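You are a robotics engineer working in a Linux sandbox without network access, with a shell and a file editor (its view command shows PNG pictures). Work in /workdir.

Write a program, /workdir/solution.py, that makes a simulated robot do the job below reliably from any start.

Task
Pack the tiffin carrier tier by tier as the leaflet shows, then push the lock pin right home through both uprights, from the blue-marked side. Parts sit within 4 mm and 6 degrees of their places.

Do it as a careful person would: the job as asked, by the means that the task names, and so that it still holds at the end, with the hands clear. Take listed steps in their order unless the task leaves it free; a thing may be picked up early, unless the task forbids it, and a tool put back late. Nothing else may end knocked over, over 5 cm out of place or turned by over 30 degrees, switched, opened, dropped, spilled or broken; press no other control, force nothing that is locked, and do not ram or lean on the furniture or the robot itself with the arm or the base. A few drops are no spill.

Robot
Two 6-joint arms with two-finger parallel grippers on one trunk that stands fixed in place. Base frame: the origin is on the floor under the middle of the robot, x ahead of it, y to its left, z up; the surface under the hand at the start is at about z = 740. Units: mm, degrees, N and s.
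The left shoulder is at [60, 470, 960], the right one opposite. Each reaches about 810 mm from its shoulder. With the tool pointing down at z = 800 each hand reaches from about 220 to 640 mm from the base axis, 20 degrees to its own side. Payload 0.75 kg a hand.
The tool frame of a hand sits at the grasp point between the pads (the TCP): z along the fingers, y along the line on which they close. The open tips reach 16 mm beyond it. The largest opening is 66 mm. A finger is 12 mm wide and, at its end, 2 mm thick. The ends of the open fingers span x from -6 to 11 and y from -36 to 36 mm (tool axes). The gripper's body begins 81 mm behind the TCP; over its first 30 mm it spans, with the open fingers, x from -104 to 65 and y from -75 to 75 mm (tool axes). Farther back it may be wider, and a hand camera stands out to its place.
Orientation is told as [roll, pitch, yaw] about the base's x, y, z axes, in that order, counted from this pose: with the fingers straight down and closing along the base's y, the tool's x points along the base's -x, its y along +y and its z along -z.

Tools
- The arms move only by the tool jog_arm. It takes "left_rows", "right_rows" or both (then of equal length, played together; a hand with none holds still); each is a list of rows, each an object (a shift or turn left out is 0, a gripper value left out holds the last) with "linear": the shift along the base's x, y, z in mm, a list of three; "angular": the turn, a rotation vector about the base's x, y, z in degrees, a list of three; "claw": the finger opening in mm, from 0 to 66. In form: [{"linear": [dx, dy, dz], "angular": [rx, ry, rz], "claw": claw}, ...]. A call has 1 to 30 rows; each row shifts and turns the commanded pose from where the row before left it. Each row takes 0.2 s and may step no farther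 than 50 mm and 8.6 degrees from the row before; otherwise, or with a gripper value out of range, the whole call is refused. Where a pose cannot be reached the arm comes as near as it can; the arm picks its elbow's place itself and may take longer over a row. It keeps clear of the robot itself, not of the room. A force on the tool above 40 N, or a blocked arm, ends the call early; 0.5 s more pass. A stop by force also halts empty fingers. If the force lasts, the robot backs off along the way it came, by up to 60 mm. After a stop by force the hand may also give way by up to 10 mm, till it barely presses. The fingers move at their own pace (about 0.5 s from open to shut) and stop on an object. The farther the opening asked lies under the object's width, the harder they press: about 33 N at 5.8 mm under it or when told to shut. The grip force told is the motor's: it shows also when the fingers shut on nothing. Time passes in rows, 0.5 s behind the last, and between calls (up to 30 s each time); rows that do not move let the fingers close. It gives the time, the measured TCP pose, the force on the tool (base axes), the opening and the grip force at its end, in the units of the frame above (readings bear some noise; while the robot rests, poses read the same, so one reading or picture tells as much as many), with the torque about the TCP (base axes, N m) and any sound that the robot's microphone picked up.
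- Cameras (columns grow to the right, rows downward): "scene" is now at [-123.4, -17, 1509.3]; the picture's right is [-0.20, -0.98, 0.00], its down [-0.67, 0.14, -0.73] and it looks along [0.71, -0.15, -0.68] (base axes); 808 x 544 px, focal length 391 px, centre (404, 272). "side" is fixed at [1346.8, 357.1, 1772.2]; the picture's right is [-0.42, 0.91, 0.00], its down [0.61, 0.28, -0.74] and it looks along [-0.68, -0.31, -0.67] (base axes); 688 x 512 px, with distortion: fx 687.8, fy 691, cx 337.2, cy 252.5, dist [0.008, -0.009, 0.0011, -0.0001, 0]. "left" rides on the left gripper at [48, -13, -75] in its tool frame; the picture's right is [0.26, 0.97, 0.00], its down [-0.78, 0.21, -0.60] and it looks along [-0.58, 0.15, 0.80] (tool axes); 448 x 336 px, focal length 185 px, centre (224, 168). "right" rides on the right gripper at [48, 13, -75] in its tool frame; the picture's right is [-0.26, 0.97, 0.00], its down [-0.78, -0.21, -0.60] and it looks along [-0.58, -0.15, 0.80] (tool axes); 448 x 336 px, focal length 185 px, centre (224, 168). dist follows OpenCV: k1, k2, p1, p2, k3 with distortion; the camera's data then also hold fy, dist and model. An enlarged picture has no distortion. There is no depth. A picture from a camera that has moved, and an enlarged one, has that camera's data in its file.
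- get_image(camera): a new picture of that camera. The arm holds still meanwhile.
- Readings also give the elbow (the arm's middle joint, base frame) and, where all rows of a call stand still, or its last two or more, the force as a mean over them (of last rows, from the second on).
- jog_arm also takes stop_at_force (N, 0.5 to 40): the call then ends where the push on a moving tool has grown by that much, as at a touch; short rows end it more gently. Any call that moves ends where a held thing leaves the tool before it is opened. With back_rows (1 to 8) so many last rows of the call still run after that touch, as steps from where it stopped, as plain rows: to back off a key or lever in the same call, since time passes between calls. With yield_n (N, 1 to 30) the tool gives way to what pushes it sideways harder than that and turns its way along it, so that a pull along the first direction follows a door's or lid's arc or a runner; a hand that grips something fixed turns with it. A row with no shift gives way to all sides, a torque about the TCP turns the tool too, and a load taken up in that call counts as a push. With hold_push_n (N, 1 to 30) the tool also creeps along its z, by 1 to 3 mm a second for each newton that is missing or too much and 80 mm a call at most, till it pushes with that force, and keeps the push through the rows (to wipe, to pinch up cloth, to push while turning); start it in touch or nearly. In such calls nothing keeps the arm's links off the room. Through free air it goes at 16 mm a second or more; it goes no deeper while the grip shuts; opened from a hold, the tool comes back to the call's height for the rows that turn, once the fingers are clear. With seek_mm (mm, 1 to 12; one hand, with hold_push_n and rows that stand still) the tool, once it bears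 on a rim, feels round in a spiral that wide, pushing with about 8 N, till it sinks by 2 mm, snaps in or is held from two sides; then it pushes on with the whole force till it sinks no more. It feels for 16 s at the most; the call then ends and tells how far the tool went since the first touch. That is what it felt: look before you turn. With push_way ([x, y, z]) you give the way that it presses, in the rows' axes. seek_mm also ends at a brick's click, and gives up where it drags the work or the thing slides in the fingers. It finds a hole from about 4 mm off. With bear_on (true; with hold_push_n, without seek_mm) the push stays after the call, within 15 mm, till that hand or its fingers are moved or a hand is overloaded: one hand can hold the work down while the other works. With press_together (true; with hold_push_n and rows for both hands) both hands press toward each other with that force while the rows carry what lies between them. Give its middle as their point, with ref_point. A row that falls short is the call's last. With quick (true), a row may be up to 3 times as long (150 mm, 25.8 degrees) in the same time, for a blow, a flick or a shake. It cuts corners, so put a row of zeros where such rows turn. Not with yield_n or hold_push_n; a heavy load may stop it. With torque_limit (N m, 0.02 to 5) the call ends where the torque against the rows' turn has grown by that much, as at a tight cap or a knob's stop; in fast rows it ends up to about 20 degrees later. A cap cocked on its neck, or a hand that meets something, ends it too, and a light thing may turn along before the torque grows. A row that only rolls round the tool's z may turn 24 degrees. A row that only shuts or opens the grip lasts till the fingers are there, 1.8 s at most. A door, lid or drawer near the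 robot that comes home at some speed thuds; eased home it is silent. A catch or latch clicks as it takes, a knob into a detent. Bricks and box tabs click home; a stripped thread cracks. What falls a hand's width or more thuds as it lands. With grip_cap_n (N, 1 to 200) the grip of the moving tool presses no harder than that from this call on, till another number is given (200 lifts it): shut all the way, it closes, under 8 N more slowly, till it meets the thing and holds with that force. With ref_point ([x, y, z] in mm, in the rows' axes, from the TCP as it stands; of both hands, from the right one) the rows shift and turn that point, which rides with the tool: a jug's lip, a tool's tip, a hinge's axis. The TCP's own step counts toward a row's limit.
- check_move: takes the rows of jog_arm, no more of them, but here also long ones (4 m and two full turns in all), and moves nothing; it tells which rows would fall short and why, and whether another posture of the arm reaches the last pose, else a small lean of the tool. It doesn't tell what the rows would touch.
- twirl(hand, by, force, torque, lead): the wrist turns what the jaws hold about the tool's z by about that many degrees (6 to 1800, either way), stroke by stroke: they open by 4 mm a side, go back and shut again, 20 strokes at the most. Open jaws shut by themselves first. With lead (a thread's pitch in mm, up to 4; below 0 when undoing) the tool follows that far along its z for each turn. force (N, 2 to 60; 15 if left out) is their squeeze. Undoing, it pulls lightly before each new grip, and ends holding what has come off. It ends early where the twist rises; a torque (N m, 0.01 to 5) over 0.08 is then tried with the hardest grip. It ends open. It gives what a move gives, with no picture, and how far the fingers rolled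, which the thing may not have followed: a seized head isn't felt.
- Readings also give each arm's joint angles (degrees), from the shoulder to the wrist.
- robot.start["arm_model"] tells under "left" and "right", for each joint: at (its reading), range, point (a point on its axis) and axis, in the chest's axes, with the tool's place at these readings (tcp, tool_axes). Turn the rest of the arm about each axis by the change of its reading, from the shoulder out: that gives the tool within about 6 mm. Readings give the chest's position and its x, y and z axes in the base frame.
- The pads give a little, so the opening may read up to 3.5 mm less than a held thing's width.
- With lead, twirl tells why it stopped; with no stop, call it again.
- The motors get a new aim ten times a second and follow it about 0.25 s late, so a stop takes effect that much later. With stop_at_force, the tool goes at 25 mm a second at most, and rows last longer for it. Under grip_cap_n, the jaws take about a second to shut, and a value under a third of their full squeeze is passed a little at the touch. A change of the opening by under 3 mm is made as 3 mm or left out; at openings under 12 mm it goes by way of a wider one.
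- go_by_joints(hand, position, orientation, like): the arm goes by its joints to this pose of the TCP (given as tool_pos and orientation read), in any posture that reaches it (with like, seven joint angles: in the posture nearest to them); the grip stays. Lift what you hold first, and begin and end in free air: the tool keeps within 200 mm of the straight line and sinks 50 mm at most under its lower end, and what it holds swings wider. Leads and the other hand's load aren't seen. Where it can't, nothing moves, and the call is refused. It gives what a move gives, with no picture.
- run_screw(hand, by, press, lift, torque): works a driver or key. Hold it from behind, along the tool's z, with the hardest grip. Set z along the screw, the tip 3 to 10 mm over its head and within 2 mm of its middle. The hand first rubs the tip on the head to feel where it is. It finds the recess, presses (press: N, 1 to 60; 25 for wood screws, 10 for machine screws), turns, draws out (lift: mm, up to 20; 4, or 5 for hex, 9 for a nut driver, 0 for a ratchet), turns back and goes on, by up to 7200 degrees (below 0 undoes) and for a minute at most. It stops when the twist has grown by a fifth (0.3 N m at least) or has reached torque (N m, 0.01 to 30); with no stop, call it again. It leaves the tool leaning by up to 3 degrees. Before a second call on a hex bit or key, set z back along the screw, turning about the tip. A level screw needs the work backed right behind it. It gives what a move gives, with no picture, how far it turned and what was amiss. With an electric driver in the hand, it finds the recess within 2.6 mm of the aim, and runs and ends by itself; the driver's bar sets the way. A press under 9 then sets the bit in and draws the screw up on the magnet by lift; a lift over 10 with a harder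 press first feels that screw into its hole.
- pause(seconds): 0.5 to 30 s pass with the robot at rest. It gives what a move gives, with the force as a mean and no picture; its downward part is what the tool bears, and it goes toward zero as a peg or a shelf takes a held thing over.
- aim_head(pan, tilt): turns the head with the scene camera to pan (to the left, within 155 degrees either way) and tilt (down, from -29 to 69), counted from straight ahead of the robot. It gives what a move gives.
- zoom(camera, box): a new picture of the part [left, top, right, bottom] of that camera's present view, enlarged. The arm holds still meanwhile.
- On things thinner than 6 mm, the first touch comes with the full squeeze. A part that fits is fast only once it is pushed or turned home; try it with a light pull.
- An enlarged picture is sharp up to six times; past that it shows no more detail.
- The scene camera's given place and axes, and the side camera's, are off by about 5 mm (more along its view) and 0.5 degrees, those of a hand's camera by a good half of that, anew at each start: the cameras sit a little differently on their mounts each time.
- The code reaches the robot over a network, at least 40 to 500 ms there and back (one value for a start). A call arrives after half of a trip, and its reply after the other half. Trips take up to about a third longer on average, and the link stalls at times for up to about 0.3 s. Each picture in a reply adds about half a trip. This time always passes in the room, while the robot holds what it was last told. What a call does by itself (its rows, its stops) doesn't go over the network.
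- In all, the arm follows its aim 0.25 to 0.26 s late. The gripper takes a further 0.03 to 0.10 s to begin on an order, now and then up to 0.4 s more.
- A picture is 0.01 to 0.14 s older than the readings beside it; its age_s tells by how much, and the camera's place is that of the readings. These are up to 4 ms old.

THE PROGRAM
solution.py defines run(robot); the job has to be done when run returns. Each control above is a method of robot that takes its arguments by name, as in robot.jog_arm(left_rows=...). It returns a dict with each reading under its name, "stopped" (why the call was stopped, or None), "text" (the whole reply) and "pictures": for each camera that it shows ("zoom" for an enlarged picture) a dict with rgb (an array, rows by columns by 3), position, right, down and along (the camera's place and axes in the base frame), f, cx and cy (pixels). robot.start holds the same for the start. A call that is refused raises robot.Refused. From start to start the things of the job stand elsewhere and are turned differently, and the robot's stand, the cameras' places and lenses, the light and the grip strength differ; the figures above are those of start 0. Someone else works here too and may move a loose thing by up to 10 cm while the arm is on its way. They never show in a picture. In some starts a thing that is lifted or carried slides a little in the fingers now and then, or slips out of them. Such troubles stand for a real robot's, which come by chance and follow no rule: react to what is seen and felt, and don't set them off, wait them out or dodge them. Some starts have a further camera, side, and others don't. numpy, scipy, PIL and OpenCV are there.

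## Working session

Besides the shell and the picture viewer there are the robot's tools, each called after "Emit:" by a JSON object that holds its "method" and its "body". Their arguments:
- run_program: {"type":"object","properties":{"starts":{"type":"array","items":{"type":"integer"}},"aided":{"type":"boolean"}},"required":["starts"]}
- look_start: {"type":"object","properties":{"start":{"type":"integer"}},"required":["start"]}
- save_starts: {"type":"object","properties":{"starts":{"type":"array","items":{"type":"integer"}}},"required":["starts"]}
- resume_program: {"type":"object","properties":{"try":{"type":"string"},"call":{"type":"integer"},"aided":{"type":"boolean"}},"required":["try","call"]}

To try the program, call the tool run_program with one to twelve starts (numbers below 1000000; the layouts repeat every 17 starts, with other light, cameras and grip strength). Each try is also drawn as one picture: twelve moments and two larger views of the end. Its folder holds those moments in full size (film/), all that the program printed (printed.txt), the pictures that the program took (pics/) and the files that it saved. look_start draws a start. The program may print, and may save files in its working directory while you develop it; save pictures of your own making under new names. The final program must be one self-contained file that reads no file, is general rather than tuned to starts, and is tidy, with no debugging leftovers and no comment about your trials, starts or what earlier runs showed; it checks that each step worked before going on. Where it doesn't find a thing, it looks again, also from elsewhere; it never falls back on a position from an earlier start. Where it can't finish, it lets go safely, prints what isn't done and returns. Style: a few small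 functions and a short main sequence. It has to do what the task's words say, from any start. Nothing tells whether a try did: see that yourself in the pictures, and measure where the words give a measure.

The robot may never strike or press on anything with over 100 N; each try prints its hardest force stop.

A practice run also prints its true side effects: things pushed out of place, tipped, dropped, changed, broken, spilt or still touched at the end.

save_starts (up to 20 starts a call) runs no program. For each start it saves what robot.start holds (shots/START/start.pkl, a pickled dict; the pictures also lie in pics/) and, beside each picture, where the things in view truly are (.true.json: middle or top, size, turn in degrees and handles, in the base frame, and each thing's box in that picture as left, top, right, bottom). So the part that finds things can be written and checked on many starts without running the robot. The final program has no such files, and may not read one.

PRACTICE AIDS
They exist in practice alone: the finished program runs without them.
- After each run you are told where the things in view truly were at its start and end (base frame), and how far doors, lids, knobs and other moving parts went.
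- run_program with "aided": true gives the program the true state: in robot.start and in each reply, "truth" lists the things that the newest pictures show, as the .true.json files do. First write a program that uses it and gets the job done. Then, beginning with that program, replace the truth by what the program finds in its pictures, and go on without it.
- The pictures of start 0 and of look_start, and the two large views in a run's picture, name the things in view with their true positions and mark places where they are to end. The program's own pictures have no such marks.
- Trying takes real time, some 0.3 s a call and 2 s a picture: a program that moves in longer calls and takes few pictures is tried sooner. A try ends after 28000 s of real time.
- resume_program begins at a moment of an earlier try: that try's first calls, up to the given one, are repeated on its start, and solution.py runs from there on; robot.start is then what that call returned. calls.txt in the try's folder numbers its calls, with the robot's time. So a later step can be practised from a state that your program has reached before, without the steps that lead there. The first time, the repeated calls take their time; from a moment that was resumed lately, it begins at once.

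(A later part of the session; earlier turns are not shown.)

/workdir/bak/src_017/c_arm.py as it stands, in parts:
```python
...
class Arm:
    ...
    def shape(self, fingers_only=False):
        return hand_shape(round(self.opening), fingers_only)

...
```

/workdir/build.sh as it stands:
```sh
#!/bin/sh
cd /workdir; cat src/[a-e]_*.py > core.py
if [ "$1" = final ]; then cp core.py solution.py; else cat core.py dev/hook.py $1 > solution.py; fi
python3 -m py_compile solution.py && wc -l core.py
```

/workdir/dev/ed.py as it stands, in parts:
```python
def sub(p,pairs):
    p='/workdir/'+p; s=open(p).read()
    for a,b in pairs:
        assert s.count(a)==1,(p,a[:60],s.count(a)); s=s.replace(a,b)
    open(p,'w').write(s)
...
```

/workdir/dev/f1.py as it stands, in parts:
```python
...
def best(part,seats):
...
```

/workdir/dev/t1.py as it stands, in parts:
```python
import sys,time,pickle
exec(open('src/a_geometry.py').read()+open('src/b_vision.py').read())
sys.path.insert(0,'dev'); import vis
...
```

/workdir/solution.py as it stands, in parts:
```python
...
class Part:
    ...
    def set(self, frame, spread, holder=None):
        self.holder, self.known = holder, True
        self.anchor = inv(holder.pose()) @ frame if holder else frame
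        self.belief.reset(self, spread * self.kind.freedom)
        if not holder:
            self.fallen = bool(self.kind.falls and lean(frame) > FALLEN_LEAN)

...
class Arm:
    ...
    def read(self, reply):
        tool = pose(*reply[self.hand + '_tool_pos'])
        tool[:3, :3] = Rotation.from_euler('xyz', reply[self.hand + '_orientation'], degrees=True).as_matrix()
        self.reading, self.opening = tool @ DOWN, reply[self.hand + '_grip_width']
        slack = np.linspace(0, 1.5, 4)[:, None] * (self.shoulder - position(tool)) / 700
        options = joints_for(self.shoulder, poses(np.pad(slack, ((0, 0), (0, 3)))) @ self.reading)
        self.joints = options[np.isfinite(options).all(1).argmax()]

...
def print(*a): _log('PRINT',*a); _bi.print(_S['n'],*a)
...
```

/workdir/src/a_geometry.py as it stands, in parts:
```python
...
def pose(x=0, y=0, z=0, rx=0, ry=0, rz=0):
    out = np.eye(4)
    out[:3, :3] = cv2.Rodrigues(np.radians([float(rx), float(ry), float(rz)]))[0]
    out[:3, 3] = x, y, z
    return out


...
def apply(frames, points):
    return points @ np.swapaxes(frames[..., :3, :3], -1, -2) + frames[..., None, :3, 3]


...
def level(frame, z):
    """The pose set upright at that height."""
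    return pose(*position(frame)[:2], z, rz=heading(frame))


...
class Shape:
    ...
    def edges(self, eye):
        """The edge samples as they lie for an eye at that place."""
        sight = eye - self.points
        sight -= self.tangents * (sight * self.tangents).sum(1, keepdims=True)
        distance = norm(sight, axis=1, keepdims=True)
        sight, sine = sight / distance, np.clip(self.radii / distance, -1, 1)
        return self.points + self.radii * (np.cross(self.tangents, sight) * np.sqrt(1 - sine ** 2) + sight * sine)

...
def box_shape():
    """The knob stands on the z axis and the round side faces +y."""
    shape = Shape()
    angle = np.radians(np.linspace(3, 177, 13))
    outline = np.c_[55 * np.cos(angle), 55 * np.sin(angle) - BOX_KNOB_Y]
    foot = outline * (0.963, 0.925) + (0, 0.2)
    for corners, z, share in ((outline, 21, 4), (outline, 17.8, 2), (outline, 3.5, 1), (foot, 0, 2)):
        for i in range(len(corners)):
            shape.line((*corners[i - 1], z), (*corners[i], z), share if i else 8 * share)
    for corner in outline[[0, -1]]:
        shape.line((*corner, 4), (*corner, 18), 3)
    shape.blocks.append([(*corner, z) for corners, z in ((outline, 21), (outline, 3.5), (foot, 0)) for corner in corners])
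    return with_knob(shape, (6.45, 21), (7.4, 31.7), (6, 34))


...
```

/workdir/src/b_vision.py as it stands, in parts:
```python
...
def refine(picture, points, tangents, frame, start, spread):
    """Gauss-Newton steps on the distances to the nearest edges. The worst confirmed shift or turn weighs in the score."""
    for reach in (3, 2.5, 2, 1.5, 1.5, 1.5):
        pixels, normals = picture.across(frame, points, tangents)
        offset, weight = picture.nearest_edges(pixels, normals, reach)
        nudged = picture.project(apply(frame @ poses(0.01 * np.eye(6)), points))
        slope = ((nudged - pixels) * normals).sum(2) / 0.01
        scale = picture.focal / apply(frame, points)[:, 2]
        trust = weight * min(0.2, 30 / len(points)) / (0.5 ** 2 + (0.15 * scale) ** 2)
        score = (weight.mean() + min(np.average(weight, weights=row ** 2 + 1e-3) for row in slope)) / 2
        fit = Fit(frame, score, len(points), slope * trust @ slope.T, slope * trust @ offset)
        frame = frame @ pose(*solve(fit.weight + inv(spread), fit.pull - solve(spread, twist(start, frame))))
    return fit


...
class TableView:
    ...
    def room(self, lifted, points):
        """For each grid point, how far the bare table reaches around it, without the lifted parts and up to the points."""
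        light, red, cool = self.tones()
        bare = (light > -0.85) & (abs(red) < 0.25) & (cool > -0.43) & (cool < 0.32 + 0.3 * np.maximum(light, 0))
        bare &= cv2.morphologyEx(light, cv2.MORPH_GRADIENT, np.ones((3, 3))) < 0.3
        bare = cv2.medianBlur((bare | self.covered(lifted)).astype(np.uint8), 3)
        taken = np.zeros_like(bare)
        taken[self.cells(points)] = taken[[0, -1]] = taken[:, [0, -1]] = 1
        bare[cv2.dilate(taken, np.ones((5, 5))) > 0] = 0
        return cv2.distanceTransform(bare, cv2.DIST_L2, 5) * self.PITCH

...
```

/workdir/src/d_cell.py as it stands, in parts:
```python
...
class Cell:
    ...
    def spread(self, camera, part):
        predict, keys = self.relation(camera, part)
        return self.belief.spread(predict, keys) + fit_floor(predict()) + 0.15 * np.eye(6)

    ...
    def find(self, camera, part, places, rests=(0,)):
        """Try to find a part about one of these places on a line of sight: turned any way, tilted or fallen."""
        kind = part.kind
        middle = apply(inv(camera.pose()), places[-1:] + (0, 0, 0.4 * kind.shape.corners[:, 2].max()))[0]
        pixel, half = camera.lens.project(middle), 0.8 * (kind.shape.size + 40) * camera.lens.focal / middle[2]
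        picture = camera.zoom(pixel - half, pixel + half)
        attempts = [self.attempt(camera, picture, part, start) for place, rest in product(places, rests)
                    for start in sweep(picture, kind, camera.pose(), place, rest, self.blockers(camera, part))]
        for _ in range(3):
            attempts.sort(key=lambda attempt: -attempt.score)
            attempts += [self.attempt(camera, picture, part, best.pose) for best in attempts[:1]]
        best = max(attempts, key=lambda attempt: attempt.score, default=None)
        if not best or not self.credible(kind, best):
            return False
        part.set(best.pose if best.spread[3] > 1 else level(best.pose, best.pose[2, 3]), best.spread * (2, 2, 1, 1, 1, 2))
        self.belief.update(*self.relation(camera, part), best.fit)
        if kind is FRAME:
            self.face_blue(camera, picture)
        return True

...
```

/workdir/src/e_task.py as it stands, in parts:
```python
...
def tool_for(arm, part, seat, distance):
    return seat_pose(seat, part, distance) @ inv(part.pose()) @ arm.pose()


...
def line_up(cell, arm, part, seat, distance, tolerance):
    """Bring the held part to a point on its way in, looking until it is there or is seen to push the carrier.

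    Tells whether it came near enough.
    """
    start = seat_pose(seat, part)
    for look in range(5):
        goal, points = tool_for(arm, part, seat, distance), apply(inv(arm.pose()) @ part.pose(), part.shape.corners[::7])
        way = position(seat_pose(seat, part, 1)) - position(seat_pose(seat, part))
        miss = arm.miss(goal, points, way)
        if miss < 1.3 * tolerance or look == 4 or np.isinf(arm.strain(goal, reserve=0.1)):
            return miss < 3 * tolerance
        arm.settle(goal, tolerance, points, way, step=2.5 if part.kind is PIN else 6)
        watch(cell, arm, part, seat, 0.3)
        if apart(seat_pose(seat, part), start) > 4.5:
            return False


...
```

```bash
cd /workdir && d=$(ls -d runs/032_start88*); echo $d; grep -n "" $d/log.txt | awk -F: '{print}' | grep -n -i -E "pin" | tail -70 | cut -c1-220
```

```text
runs/032_start88
25:25: 27   22    find scene lock pin [ 364.  -404.5  745. ] x1 True sc 0.74 0.73 0.73 n 142 d [-2.2 -6.1 -8.3 -0.  -1.2 -0.4] err [ 4.9 -5.9 -4.4] h-1.9 l0.0/90
81:81: 69  113    scene/lock pin True sc 0.77 n 141 d [-0.   0.2  0.   0.   0.2  0.2] err [ 4.5 -3.9 -4.3] h-1.7 l0.0/90
236:236:169  280    scene/lock pin True sc 0.80 n 141 d [0.1 0.2 0.3 0.  0.2 0.1] err [ 5.2 -4.8 -4.1] h-1.4 l0.0/90
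369:369:246  412    scene/lock pin True sc 0.80 n 141 d [0.1 0.1 0.2 0.  0.1 0.1] err [ 4.9 -4.3 -4.1] h-1.3 l0.0/90
486:486:308  522    scene/lock pin True sc 0.81 n 141 d [0.2 0.3 0.4 0.  0.1 0. ] err [ 4.6 -4.2 -3.9] h-1.3 l0.0/90
768:768:450  781    scene/lock pin True sc 0.82 n 141 d [ 0.2  0.4  0.4  0.   0.1 -0. ] err [ 4.4 -4.3 -3.3] h-0.4 l0.0/90
1141:1141:627 1087    scene/lock pin True sc 0.83 n 141 d [ 0.3  0.4  0.5  0.   0.1 -0. ] err [ 4.3 -4.3 -3.2] h-1.4 l0.1/90
1285:1285:697 1222   choose lock pin 1 ('0.2', 'lock pin', 'right', 'lean 0', 24, array([ 366.7, -404.3,  757.9]), array([ 359.8, -137.8,  904.2]), '91', 'in') 
1286:1286:697 1222 PLAN ('0.2', 'lock pin', 'right', 'lean 0', 24, array([ 366.7, -404.3,  757.9]), array([ 359.8, -137.8,  904.2]), '91', 'in') cpu 0
1287:1287:697 1222 PICK lock pin
1294:1294:702 1240    right/lock pin True sc 0.78 n 138 d [ 2.   2.4  1.7  0.1 -0.3 -0.3] err [ 2.9 -3.2 -0.9] h-1.5 l0.0/90
1296:1296:704 1243    right/lock pin True sc 0.73 n 137 d [ 0.6  0.3 -0.2 -0.   0.1 -0.1] err [ 2.9 -3.  -0.8] h-1.6 l0.0/90
1298:1298:706 1246    right/lock pin True sc 0.77 n 132 d [ 0.4 -0.1  0.1  0.  -0.4  0.4] err [ 2.5 -2.9 -0.4] h-1.3 l0.3/90
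1301:1301:709 1250    right/lock pin True sc 0.83 n 132 d [ 0.1  0.8  0.3  0.   0.2 -0.3] err [ 2.4 -2.1 -1.2] h85.0 l0.1/90
1302:1302:709 1250   choose lock pin 1 ('0.3', 'lock pin', 'right', 'lean 0', 24, array([ 365.1, -403.1,  786.8]), array([ 359.8, -137.8,  904.2]), '91', 'in') 
1303:1303:709 1250 PLAN ('0.3', 'lock pin', 'right', 'lean 0', 24, array([ 365.1, -403.1,  786.8]), array([ 359.8, -137.8,  904.2]), '91', 'in') cpu 0
1304:1304:709 1250 PUT_IN lock pin
1307:1307:711 1253    right/lock pin True sc 0.85 n 132 d [-0.2  0.1  0.3  0.   0.1 -0.2] err [ 2.9 -2.9 -1.4] h83.6 l0.2/90
1310:1310:712 1253    right/lock pin True sc 0.86 n 132 d [ 0. -0. -0.  0. -0. -0.] err [ 2.8 -2.9 -1.1] h83.6 l0.2/90
1313:1313:713 1253    scene/lock pin True sc 0.87 n 120 d [-0.1  0.1  1.4  0.   0.4  0.1] err [ 3.  -3.3 -0.6] h83.7 l0.3/90
1315:1315:714 1257 LINE_UP lock pin 160 1
1322:1322:719 1263    right/lock pin True sc 0.85 n 132 d [ 0.1  0.1 -0.6  0.  -0.4  0.3] err [ 3.5 -3.2  1.7] h80.3 l0.7/91
1325:1325:720 1263    scene/lock pin True sc 0.88 n 120 d [ 0.8  0.7  0.5 -0.   0.9  0.5] err [ 3.1 -2.8  0.7] h80.5 l0.5/91
1329:1329:722 1266    right/lock pin True sc 0.86 n 132 d [ 0.2 -0.1 -0.5 -0.  -0.6 -0.1] err [ 3.4 -2.6  1.7] h80.0 l0.4/91
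1332:1332:723 1266    scene/lock pin True sc 0.80 n 120 d [ 0.   0.4  0.5 -0.   0.7  0.2] err [ 3.1 -2.7  1.2] h80.2 l0.1/91
1333:1333:723 1266 LINE_UP lock pin 147 2
1340:1340:728 1276    right/lock pin True sc 0.85 n 127 d [ 0.2 -0.1 -0.6  0.   0.2 -0.6] err [ 2.8 -3.5  1.1] h80.4 l0.5/91
1343:1343:729 1276    scene/lock pin True sc 0.87 n 117 d [1.3 1.1 2.7 0.  0.9 0.2] err [ 3.2 -3.4  0.4] h80.6 l0.5/91
1344:1344:729 1276 PRINT Looking again: the lock pin cannot be lined up
1346:1346:730 1276    right/lock pin True sc 0.85 n 128 d [ 0.2  0.  -0.4  0.  -0.1 -0.1] err [ 3.4 -3.4  0.4] h81.4 l0.4/91
1354:1354:734 1283   choose lock pin 1 ('0.3', 'lock pin', 'right', 'lean 1', 24, array([ 363.5, -401. ,  876.8]), array([ 362.8, -134.4,  904.1]), '92', 'in') 
1355:1355:734 1283 PLAN ('0.3', 'lock pin', 'right', 'lean 1', 24, array([ 363.5, -401. ,  876.8]), array([ 362.8, -134.4,  904.1]), '92', 'in') cpu 0
1356:1356:734 1283 PUT_IN lock pin
1359:1359:736 1286    right/lock pin True sc 0.85 n 132 d [ 0.   0.  -0.2 -0.   0.5 -0.1] err [ 2.3 -2.4 -0.3] h85.4 l0.3/91
1362:1362:737 1286    right/lock pin True sc 0.85 n 132 d [ 0.1  0.  -0.2  0.  -0.  -0. ] err [ 2.6 -2.8 -0.3] h85.4 l0.1/91
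1365:1365:738 1286    scene/lock pin True sc 0.87 n 121 d [ 0.4 -0.2  1.2  0.   0.4  0.2] err [ 2.9 -2.7 -0.1] h85.5 l0.3/91
1367:1367:739 1290 LINE_UP lock pin 160 1
1374:1374:744 1296    right/lock pin True sc 0.87 n 132 d [ 0.1  0.  -0.3  0.  -0.1 -0. ] err [ 3.8 -3.1 -0.3] h86.3 l0.1/90
1377:1377:745 1296    scene/lock pin True sc 0.89 n 120 d [ 0.1  0.4  0.5 -0.   0.3  0.1] err [ 3.6 -3.2 -0.5] h86.4 l0.1/90
1378:1378:745 1296 LINE_UP lock pin 147 2
1382:1382:747 1299    right/lock pin True sc 0.86 n 126 d [ 0.1 -0.1 -0.1  0.  -0.3  0. ] err [ 3.1 -3.2  0.1] h86.5 l0.2/90
1385:1385:748 1299    scene/lock pin True sc 0.88 n 118 d [ 0.9  0.7  1.2  0.   0.4 -0. ] err [ 3.3 -2.9 -0.3] h86.5 l0.3/90
1386:1386:748 1299 LINE_UP lock pin 100 2
1390:1390:750 1306    right/lock pin True sc 0.84 n 119 d [-0.1  0.1  0.2  0.  -0.1  0. ] err [ 2.9 -2.6 -0.3] h87.5 l0.2/90
1393:1393:751 1306    scene/lock pin True sc 0.86 n 117 d [-0.1 -0.5 -0.3  0.   0.3  0. ] err [ 2.8 -2.5 -0.4] h87.5 l0.2/90
1394:1394:751 1306 LINE_UP lock pin 50 2
1398:1398:753 1312    right/lock pin True sc 0.83 n 120 d [-0.1  0.1 -0.   0.  -0.1 -0.1] err [ 3.9 -2.9  0.1] h88.5 l0.2/90
1401:1401:754 1312    scene/lock pin True sc 0.82 n 115 d [ 0.1 -0.2  0.1  0.   0.3  0. ] err [ 3.9 -2.9  0. ] h88.5 l0.1/90
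1402:1402:754 1312 LINE_UP lock pin 22 1
1409:1409:759 1320    right/lock pin True sc 0.77 n 123 d [-0.1  0.1  0.1 -0.   0.3  0.1] err [ 4.  -2.7 -0.2] h88.3 l0.1/90
1412:1412:760 1320    scene/lock pin True sc 0.83 n 115 d [-0.  -0.   0.4  0.   0.1 -0. ] err [ 4.  -2.7  0. ] h88.3 l0.1/90
1413:1413:760 1320 LINE_UP lock pin 10 2
1417:1417:762 1324    right/lock pin True sc 0.77 n 120 d [-0.   0.1 -0.1  0.  -0.  -0. ] err [ 4.1 -2.3  0.4] h88.5 l0.2/90
1420:1420:763 1324    scene/lock pin True sc 0.84 n 112 d [ 0.   0.1 -0.  -0.   0.2 -0.1] err [ 3.1 -2.3  0.2] h88.4 l0.2/90
1421:1421:763 1324 LINE_UP lock pin 9 1.2
1425:1425:765 1327    right/lock pin True sc 0.82 n 111 d [ 0.4 -0.1 -1.1 -0.   0.8 -0.1] err [ 4.2 -1.9 -1.9] h86.2 l1.1/90
1428:1428:766 1327    scene/lock pin True sc 0.71 n 92 d [-0.2 -1.4 -0.9  0.  -0.1 -0.1] err [ 3.5 -1.9 -1.3] h86.1 l0.8/90
1429:1429:766 1327 seated lock pin True [ 0.4 -0.5 -0.3  0.4  0.9 -0.3] TRUE [([356.0, -48.0, 829.0], -87.0, 0, [740.0, 919.0]), ([357.0, -54.0, 904.0], 6.0, 90, [889.0, 918.0])]
1430:1430:766 1327 LET_GO lock pin
1435:1435:769 1333    right/lock pin True sc 0.84 n 123 d [-6.1  0.4 -3.9  0.   1.5 -0.2] err [ 4.3 -1.9 -3.6] h-115.1 l1.8/90
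1438:1438:770 1333    scene/lock pin True sc 0.87 n 108 d [ 0.1 -0.1  1.3  0.  -0.7 -0.4] err [ 4.5 -2.2 -1.9] h-115.3 l1.1/90
1439:1439:770 1333 SEATED lock pin True [-0.2  0.2 -1.7 -0.2  1.1 -0.7] TRUE [([356.0, -48.0, 829.0], -87.0, 0, [740.0, 919.0]), ([356.0, -54.0, 903.0], -153.0, 90, [891.0, 915.0])]
1446:1446:773 1343    scene/lock pin True sc 0.85 n 122 d [ 0.2  0.   0.4  0.  -0.2 -0.1] err [ 4.9 -2.1 -1.9] h-115.5 l1.1/90
```

```bash
cd /workdir && cat dev/hook.py | head -150; cat dev/sum.py
```

```text
# ---- development logging
import time as _time, traceback as _tb, pickle as _pk, builtins as _bi
np.set_printoptions(precision=1,suppress=True,linewidth=220)
_L=open('log.txt','w'); _S=dict(n=0,truth={},pic=None,t=0,data=None,cell=None,fits=[],draw=[])
def _log(*a): _bi.print('%3d %4.0f'%(_S['n'],_S['t']),*a,file=_L,flush=True)
def print(*a): _log('PRINT',*a); _bi.print(_S['n'],*a)
_N={'frame':'tiffin frame','lid':'tiffin lid'}
def _true(part):
    T=part.pose(); k=part.kind; c=T@np.r_[{'frame':(0,0,89.5),'lid':(0,0,13),'rice box':(0,3.1,17),'curry box':(0,3.1,17),'chutney pot':(0,0,17),'lock pin':(78,0,0)}.get(k.name,(0,0,24)),1]
    ts=_S['truth'].get(_N.get(k.name,k.name))
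    if not ts: return 'at %s h%.0f l%.0f'%(position(T),heading(T),lean(T))
    t=min(ts,key=lambda t:norm(t['centre']-c[:3])); m=180 if 'tier' in k.name else 360
    return 'err %s h%.1f l%.1f/%d'%(c[:3]-t['centre'],((heading(T)-t['yaw']+m/2)%m-m/2)*(k.turn>1),lean(T),t['tilt'])
def _flush():
    if _S['data'] is None: return
    im=_S['data']['rgb'].astype(float); im=np.ascontiguousarray((np.clip(im/max(np.percentile(im,98),1),0,1)**.8*255).astype(np.uint8))
    if _S['draw']:
        for u,ok in _S['draw']:
            for p in u-.5: cv2.circle(im,tuple(int(v) for v in np.round(p*16)),14,(255,0,255) if ok else (0,255,255),-1,cv2.LINE_AA,4)
        cv2.putText(im,str(_S['pic']),(4,18),0,.6,(255,255,0),2); cv2.imwrite('o%04d.jpg'%_S['pic'],im[...,::-1],[1,80])
    _S['draw']=[]; _S['data']=None
class _Robot:
    def __init__(s,r): s.r=r; s.start=r.start; s.Refused=r.Refused
    def __getattr__(s,name):
        def f(**k):
            r=getattr(s.r,name)(**k); _S['n']+=1; _S['t']=r.get('t',_S['t'])
            if r.get('truth'):
                d={}
                for t in r['truth']: d.setdefault(t['name'],[]).append(t)
                _S['truth'].update(d)
            if r['pictures'] and name in('zoom','get_image'):
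                _flush(); _S['data']=list(r['pictures'].values())[0]; _S['pic']=_S['n']
            if name=='jog_arm':
                ex=[l for l in r['text'].split('\n') if not l.startswith(('left_','right_','chest','head','t:','left j','right j','taken'))]
                if ex: _log('TEXT',ex)
                h='left' if 'left_rows' in k else 'right'; _S['F']=r[h+'_force']
            return r
        return f
def _wrap(obj,name,before=None,after=None):
    f=obj[name] if isinstance(obj,dict) else getattr(obj,name)
    def g(*a,**k):
        if before: before(*a,**k)
        r=f(*a,**k)
        if after: after(r,*a,**k)
        return r
    obj.__setitem__(name,g) if isinstance(obj,dict) else setattr(obj,name,g)
_G=globals()
_fs=fit_shape
def fit_shape(picture,shape,start,spread,blockers,solid=True):
    r=_fs(picture,shape,start,spread,blockers,solid)
    _S['fits'].append((r,picture,shape,start,spread,blockers,solid)); return r
def _show(tag,ok,part=None,camera=None):
    F=_S['fits']; _S['fits']=[]
    if not F: return
    r,pic,shape,start,spread,blockers,solid=max(F,key=lambda f:f[0].score)
    P,_=visible(pic,shape,r.pose,blockers+[(shape,r.pose)]*solid); _S['draw'].append((pic.project(apply(r.pose,P)),ok))
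    _log('  ',tag,ok,'sc',' '.join('%.2f'%x for x in sorted([f[0].score for f in F])[::-1][:3]),'n',r.count,'d',twist(start,r.pose),_true(part) if part else '')
    names={id(k.shape):k.name for k in KINDS}
    _REC.append(dict(pic=_S['pic'],tag=tag,ok=ok,kind=names.get(id(shape)),start=start,spread=spread,pose=r.pose,score=r.score,blockers=[(names.get(id(s)) or s.tag,T) for s,T in blockers],truth=dict(_S['truth']),cam=camera.pose() if camera else None,f=pic.focal,c=pic.centre))
_REC=[]
_hs=hand_shape
def hand_shape(o,f=False):
    s=_hs(o,f); s.tag=(o,f); return s
forearm_shape().tag='forearm'
def _dump(cell,name):
    st=dict(stock=[(p.known,p.known and p.pose(),p.holder and (p.holder.hand if isinstance(p.holder,Arm) else cell.stock.index(p.holder)),p.moves) for p in cell.stock],fences=cell.fences,
        arms=[(a.joints,a.opening,[cell.belief[k].copy() for k in a.keys()]) for a in cell.arms],view=cell.view and (cell.view.picture.rgb.astype(np.uint8),cell.view.picture.focal,cell.view.picture.centre,cell.view.camera,{cell.stock.index(p):np.packbits(o) for p,o in cell.view.outlines.items()}))
    _pk.dump(st,open(name,'wb'))
_wrap(Cell,'measure',after=lambda r,s,c,p,part:_show('%s/%s'%(c.name,part.kind.name),r,part,c))
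_wrap(Cell,'find',after=lambda r,s,c,part,places,*a:_show('find %s %s %s x%d'%(c.name,part.kind.name,places[0],len(places)),bool(r),part if r else None,c))
_wrap(Cell,'calibrate',after=lambda r,s,arm:_show('fingers',arm.calibrated))
_wrap(Cell,'__init__',after=lambda r,s,robot:_S.update(cell=s))
_wrap(Cell,'survey',after=lambda r,s:(_log('SURVEY missing',[p.kind.name for p in s.stock if not p.known],'fences',len(s.fences)),_dump(s,'cell%04d.pkl'%_S['n'])))
_wrap(Arm,'follow',after=lambda r,s,path,free=True:_log(' move',s.hand,len(path),'to',position(s.pose()),'miss',position(s.pose())-position(s.pose_at(path[-1])),twist(s.pose_at(path[-1]),s.pose())[3:],'q',s.joints.round(),'F',_S['F'],'o',s.opening))
_SERVO=[]
_wrap(Arm,'follow',before=lambda s,path,free=True:_S.update(b=dict(j0=s.joints.copy(),way0=s.way.copy(),trim0=s.trim.copy())),after=lambda r,s,path,free=True:_SERVO.append(dict(_S['b'],n=_S['n'],hand=s.hand,path=np.array(path),free=free,j1=s.joints.copy(),way1=s.way.copy(),aim=joints_for(s.shoulder,s.aim),held=(_S['cell'].held(s) or None) and _S['cell'].held(s).kind.name,F=_S['F'])))
_wrap(Arm,'claw',after=lambda r,s,o:_log(' claw',o,s.opening))
def _pl(p): return p and ('%.1f'%p.cost,p.part.kind.name,p.arm.hand,'lean %.0f'%(180-lean(p.grip.tool)),p.grip.width,position(p.part.pose()),position(seat_pose(p.seat,p.part)),'%.0f'%heading(seat_pose(p.seat,p.part)),'in' if p.seat.holder else 'table %.1f'%p.seat.cost)
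_wrap(_G,'choose',after=lambda p,cell,parts,seats,*a,**k:_log('  choose',parts[0].kind.name,len(seats),_pl(p),k or ''))
_wrap(_G,'next_plan',before=lambda *a:_S.update(c0=_time.process_time()),after=lambda p,cell,kind:(_log('PLAN',_pl(p),'cpu %.0f'%(_time.process_time()-_S['c0'])),(not p or p.cost>5) and _dump(cell,'cell%04d.pkl'%_S['n'])))
_wrap(_G,'tightness',after=lambda r,*a:_log('  tight %.0f'%r))
_wrap(_G,'seated',after=lambda r,part,seat,**k:_log('SEATED' if k['sideways']<6 else 'seated',part.kind.name,r,twist(seat_pose(seat,part),part.pose()),'TRUE',[(t['centre'],t['yaw'],t['tilt'],t['foot_top_z']) for n in ('tiffin frame',_N.get(part.kind.name,part.kind.name)) for t in _S['truth'].get(n,[]) if norm(t['centre'][:2]-position(part.pose())[:2])<90]))
for _n in('pick','put_in','set_down','let_go','regroup','park','line_up','unload','search_for'): _wrap(_G,_n,before=lambda *a,_n=_n,**k:_log(_n.upper(),*[x.kind.name if isinstance(x,Part) else x for x in a if isinstance(x,(Part,int,float))]))
_run=run
def run(robot):
    t0=_time.time(); c0=_time.process_time()
    try: _run(_Robot(robot))
    except BaseException:
        _log(_tb.format_exc()); _bi.print(_tb.format_exc()[-120:])
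    _flush(); _pk.dump(_REC,open('rec.pkl','wb')); _pk.dump(_SERVO,open('servo.pkl','wb')); _log('END real %.0f cpu %.0f'%(_time.time()-t0,_time.process_time()-c0))
import sys,glob,re
for d in sorted(glob.glob('/workdir/runs/%s_*'%sys.argv[1]),key=lambda d:int(d.split('start')[1])):
    try: L=open(d+'/log.txt').read().split('\n')
    except Exception as e: print(d,e); continue
    print('==',d[14:],L[-2][:60])
    for l in L:
        if 'PRINT' in l or 'Error' in l or 'SEATED' in l and 'False' in l or 'TEXT' in l: print('   ',re.sub(r' TRUE.*|; the commanded.*','',l)[:150])
```

```bash
cd /workdir && sed -n 1304,1345p runs/032_start88/log.txt | cut -c1-200
```

```text
709 1250 PUT_IN lock pin
709 1250   tight 4
710 1253  move right 10 to [ 362.4 -315.2  947.8] miss [ 0.4 -0.4  1.3] [-0.2  0.   0.2] q [ 29.   2. 110.  -5.  71. -63.] F [-0.3, -1.3, -5.7] o 22.6
711 1253    right/lock pin True sc 0.85 n 132 d [-0.2  0.1  0.3  0.   0.1 -0.2] err [ 2.9 -2.9 -1.4] h83.6 l0.2/90
712 1253    right/frame True sc 0.90 n 193 d [-0.7  0.6 -1.6  0.1 -0.1 -0. ] err [ 3.4 -2.4  0.5] h-0.0 l0.0/0
712 1253    right/red tier True sc 0.91 n 53 d [-1.4 -0.2 -0.7 -0.3 -0.  -0.1] err [ 4.  -2.7 -0. ] h0.2 l0.0/0
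712 1253    right/lock pin True sc 0.86 n 132 d [ 0. -0. -0.  0. -0. -0.] err [ 2.8 -2.9 -1.1] h83.6 l0.2/90
713 1253    scene/frame True sc 0.78 n 291 d [ 0.   0.3 -0.5  0.1 -0.   0. ] err [ 3.3 -2.3  0.5] h-0.1 l0.0/0
713 1253    scene/red tier True sc 0.85 n 130 d [-0.1 -0.5  1.4  0.5  0.4  0.2] err [ 4.  -2.7 -0. ] h0.2 l0.0/0
713 1253    scene/lock pin True sc 0.87 n 120 d [-0.1  0.1  1.4  0.   0.4  0.1] err [ 3.  -3.3 -0.6] h83.7 l0.3/90
714 1257  move right 7 to [ 362.3 -315.   916.4] miss [-0.3  0.1  0.4] [ 0.   0.2 -0.3] q [ 29.   4. 113.  -5.  65. -63.] F [1.4, 0.8, 2.2] o 22.6
714 1257 LINE_UP lock pin 160 1
715 1260  move right 9 to [ 363.3 -300.4  916.9] miss [ 1.  -1.3  0.9] [-0.   0.1 -0.3] q [ 31.   6. 111.  -5.  66. -61.] F [-7.3, -4.5, -2.1] o 22.6
716 1261  move right 1 to [ 363.7 -300.1  915.7] miss [ 1.4 -1.  -0.3] [0.1 0.1 0.1] q [ 31.   6. 112.  -5.  65. -61.] F [1.5, 0.4, 3.2] o 22.6
717 1262  move right 1 to [ 361.  -300.5  916. ] miss [-1.3 -1.4 -0. ] [-0.4  0.   0.2] q [ 31.   5. 112.  -4.  66. -61.] F [7.8, 4.3, -0.6] o 22.6
718 1263  move right 1 to [ 363.6 -299.1  916.5] miss [ 1.3 -0.   0.5] [ 0.4 -0.1  0. ] q [ 31.   5. 112.  -5.  65. -61.] F [-5.0, -3.5, -1.1] o 22.6
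719 1263    right/frame True sc 0.88 n 208 d [-0.5  0.  -0.6  0.1 -0.2 -0.1] err [ 3.4 -2.4  0.5] h-0.1 l0.0/0
719 1263    right/red tier True sc 0.87 n 63 d [ 0.  -0.1  0.5 -0.2 -0.1 -0.1] err [ 4.  -2.7 -0. ] h0.1 l0.0/0
719 1263    right/lock pin True sc 0.85 n 132 d [ 0.1  0.1 -0.6  0.  -0.4  0.3] err [ 3.5 -3.2  1.7] h80.3 l0.7/91
720 1263    scene/frame True sc 0.80 n 291 d [ 0.1  0.3 -0.6  0.2 -0.  -0. ] err [ 3.3 -2.4  0.5] h-0.1 l0.0/0
720 1263    scene/red tier True sc 0.85 n 129 d [-0.1 -0.4  1.1  0.5  0.4  0.3] err [ 4.  -2.7 -0. ] h0.2 l0.0/0
720 1263    scene/lock pin True sc 0.88 n 120 d [ 0.8  0.7  0.5 -0.   0.9  0.5] err [ 3.1 -2.8  0.7] h80.5 l0.5/91
721 1266  move right 1 to [ 362.4 -298.7  916.6] miss [0.2 0.4 0.2] [ 0.   0.1 -0.2] q [ 31.   5. 112.  -4.  66. -60.] F [1.2, 0.1, -4.6] o 22.6
722 1266    right/frame True sc 0.87 n 205 d [-0.9 -0.  -1.2  0.1 -0.2  0.1] err [ 3.2 -2.4  0.5] h0.1 l0.0/0
722 1266    right/red tier True sc 0.87 n 67 d [-0.8 -0.3 -0.3 -0.3 -0.  -0.1] err [ 3.8 -2.7 -0. ] h0.2 l0.0/0
722 1266    right/lock pin True sc 0.86 n 132 d [ 0.2 -0.1 -0.5 -0.  -0.6 -0.1] err [ 3.4 -2.6  1.7] h80.0 l0.4/91
723 1266    scene/frame True sc 0.79 n 291 d [-0.   0.4 -0.5  0.1 -0.  -0. ] err [ 3.2 -2.4  0.5] h0.0 l0.0/0
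723 1266    scene/red tier True sc 0.85 n 128 d [-0.1 -0.1  0.8  0.5  0.4  0.2] err [ 3.9 -2.7 -0. ] h0.2 l0.1/0
723 1266    scene/lock pin True sc 0.80 n 120 d [ 0.   0.4  0.5 -0.   0.7  0.2] err [ 3.1 -2.7  1.2] h80.2 l0.1/91
723 1266 LINE_UP lock pin 147 2
724 1270  move right 8 to [ 363.5 -294.5  916. ] miss [ 1.4 -8.4 -0.4] [-0.2  0.7  0.4] q [ 32.   6. 111.  -5.  66. -59.] F [-8.4, -10.7, -1.3] o 22.6
725 1272  move right 6 to [ 364.2 -291.9  915.7] miss [ 2.2 -5.8 -0.8] [-0.1  0.6  0.8] q [ 32.   7. 110.  -5.  66. -58.] F [-7.8, -11.2, -0.9] o 22.6
726 1274  move right 5 to [ 362.6 -278.5  918.6] miss [0.5 7.6 2.2] [ 0.6 -0.9 -0.2] q [ 34.   6. 110.  -4.  65. -58.] F [4.3, 1.9, -4.1] o 22.6
727 1276  move right 6 to [ 361.6 -283.3  917.6] miss [-0.4  2.8  1.1] [ 0.3 -0.6  0.1] q [ 33.   6. 110.  -4.  65. -58.] F [6.2, 5.1, -0.8] o 22.6
728 1276    right/frame True sc 0.87 n 183 d [-3.4  1.5 -1.5 -0.  -0.   1.3] err [ 2.5 -6.2  0.5] h-0.7 l0.1/0
728 1276    right/red tier True sc 0.87 n 62 d [-1.8 -0.  -0.4 -0.3 -0.1  0.1] err [ 2.1 -6.5 -0. ] h-0.5 l0.1/0
728 1276    right/lock pin True sc 0.85 n 127 d [ 0.2 -0.1 -0.6  0.   0.2 -0.6] err [ 2.8 -3.5  1.1] h80.4 l0.5/91
729 1276    scene/frame True sc 0.76 0.52 n 274 d [-3.3  1.9 -1.1 -0.   0.  -0.4] err [ 3.6 -2.8  0.5] h-1.1 l0.1/0
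729 1276    scene/red tier True sc 0.85 n 128 d [-0.  -0.1  0.8  0.5  0.4  0.6] err [ 3.2 -3.3 -0. ] h-0.5 l0.1/0
729 1276    scene/lock pin True sc 0.87 n 117 d [1.3 1.1 2.7 0.  0.9 0.2] err [ 3.2 -3.4  0.4] h80.6 l0.5/91
729 1276 PRINT Looking again: the lock pin cannot be lined up
729 1276 REGROUP
```

```bash
cd /workdir && ./build.sh final && cat > dev/unused.py <<'EOF'
import ast,re,collections
src=open('/workdir/solution.py').read(); t=ast.parse(src)
words=collections.Counter(re.findall(r'[A-Za-z_][A-Za-z_0-9]*',src))
names=set()
for n in ast.walk(t):
    if isinstance(n,(ast.FunctionDef,ast.ClassDef)): names.add(n.name)
    if isinstance(n,ast.Name) and isinstance(n.ctx,ast.Store): names.add(n.id)
    if isinstance(n,ast.Attribute) and isinstance(n.ctx,ast.Store): names.add(n.attr)
    if isinstance(n,ast.alias): names.add((n.asname or n.name).split('.')[0])
print('once:',[n for n in names if words[n]<2])
for f in ast.walk(t):
    if isinstance(f,ast.FunctionDef):
        loads={n.id for n in ast.walk(f) if isinstance(n,ast.Name) and isinstance(n.ctx,ast.Load)}
        st={n.id for n in ast.walk(f) if isinstance(n,ast.Name) and isinstance(n.ctx,ast.Store)}|{a.arg for a in f.args.args}
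        u=[s for s in st-loads if s not in('_','self')]
        if u: print(f.name,u)
print('long:',[(i+1,len(l)) for i,l in enumerate(src.split('\n')) if len(l)>120])
print('big:',sorted([(f.end_lineno-f.lineno+1,f.name) for f in ast.walk(t) if isinstance(f,ast.FunctionDef)])[-8:])
EOF
python3 dev/unused.py; grep -n "#" solution.py | grep -v -- "-----" | cut -c1-160
```

```text
1731 core.py
once: ['run', '__getitem__']
long: [(239, 122), (527, 122), (627, 123), (1074, 122), (1532, 121)]
big: [(19, 'follow'), (19, 'measure'), (19, 'packing_plan'), (19, 'seats_for'), (19, 'tier_shape'), (21, 'frame_plan'), (21, 'pick'), (22, 'sweep')]
300:# A grip is a tool pose in the part's frame, the width that the fingers close on, and how awkward it is.
342:# Colours are logarithms relative to the table's: brightness, red over green, blue over green.
343:# The blob is the radius and the height of the coloured patch. A part looks the same again after the turn.
344:# Freedom tells which of its three shifts and three turns matter. Falls are the angles that it may lie at after a drop.
1147:# A seat is a pose on a holder (None is the table). The pauses are distances on the way in.
```

```bash
cd /workdir && cat dev/ed.py; python3 - <<'EOF'
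import sys; sys.path.insert(0,'dev')
from ed import sub
sub('src/a_geometry.py',[("""    shape.blocks.append([(*corner, z) for corners, z in ((outline, 21), (outline, 3.5), (foot, 0)) for corner in corners])
""","""    layers = (outline, 21), (outline, 3.5), (foot, 0)
    shape.blocks.append([(*corner, z) for corners, z in layers for corner in corners])
""")])
sub('src/b_vision.py',[('''"""Gauss-Newton steps on the distances to the nearest edges. The worst confirmed shift or turn weighs in the score."""''',
 '''"""Gauss-Newton steps towards the nearest edges. The worst confirmed shift or turn weighs in the score."""'''),
 ('''"""For each grid point, how far the bare table reaches around it, without the lifted parts and up to the points."""''',
  '''"""How far the bare table reaches around each grid point, without the lifted parts and up to the points."""''')])
sub('src/d_cell.py',[("""        part.set(best.pose if best.spread[3] > 1 else level(best.pose, best.pose[2, 3]), best.spread * (2, 2, 1, 1, 1, 2))
""","""        place = best.pose if best.spread[3] > 1 else level(best.pose, best.pose[2, 3])
        part.set(place, best.spread * (2, 2, 1, 1, 1, 2))
""")])
sub('src/e_task.py',[("""        goal, points = tool_for(arm, part, seat, distance), apply(inv(arm.pose()) @ part.pose(), part.shape.corners[::7])
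""","""        goal = tool_for(arm, part, seat, distance)
        points = apply(inv(arm.pose()) @ part.pose(), part.shape.corners[::7])
""")])
EOF
./build.sh final && python3 dev/unused.py; grep -c "hook\|_log\|truth" solution.py; md5sum solution.py
```

```text
def sub(p,pairs):
    p='/workdir/'+p; s=open(p).read()
    for a,b in pairs:
        assert s.count(a)==1,(p,a[:60],s.count(a)); s=s.replace(a,b)
    open(p,'w').write(s)
def block(p,start,end,new):
    p='/workdir/'+p; s=open(p).read(); assert s.count(start)==1,(start,s.count(start)); i=s.index(start); j=s.index(end,i+1) if end else len(s); open(p,'w').write(s[:i]+new+s[j:])
1734 core.py
once: ['__getitem__', 'run']
long: []
big: [(19, 'measure'), (19, 'packing_plan'), (19, 'seats_for'), (19, 'tier_shape'), (20, 'find'), (21, 'frame_plan'), (21, 'pick'), (22, 'sweep')]
0
3831f419762e326450ba4e0f61846698  solution.py
```

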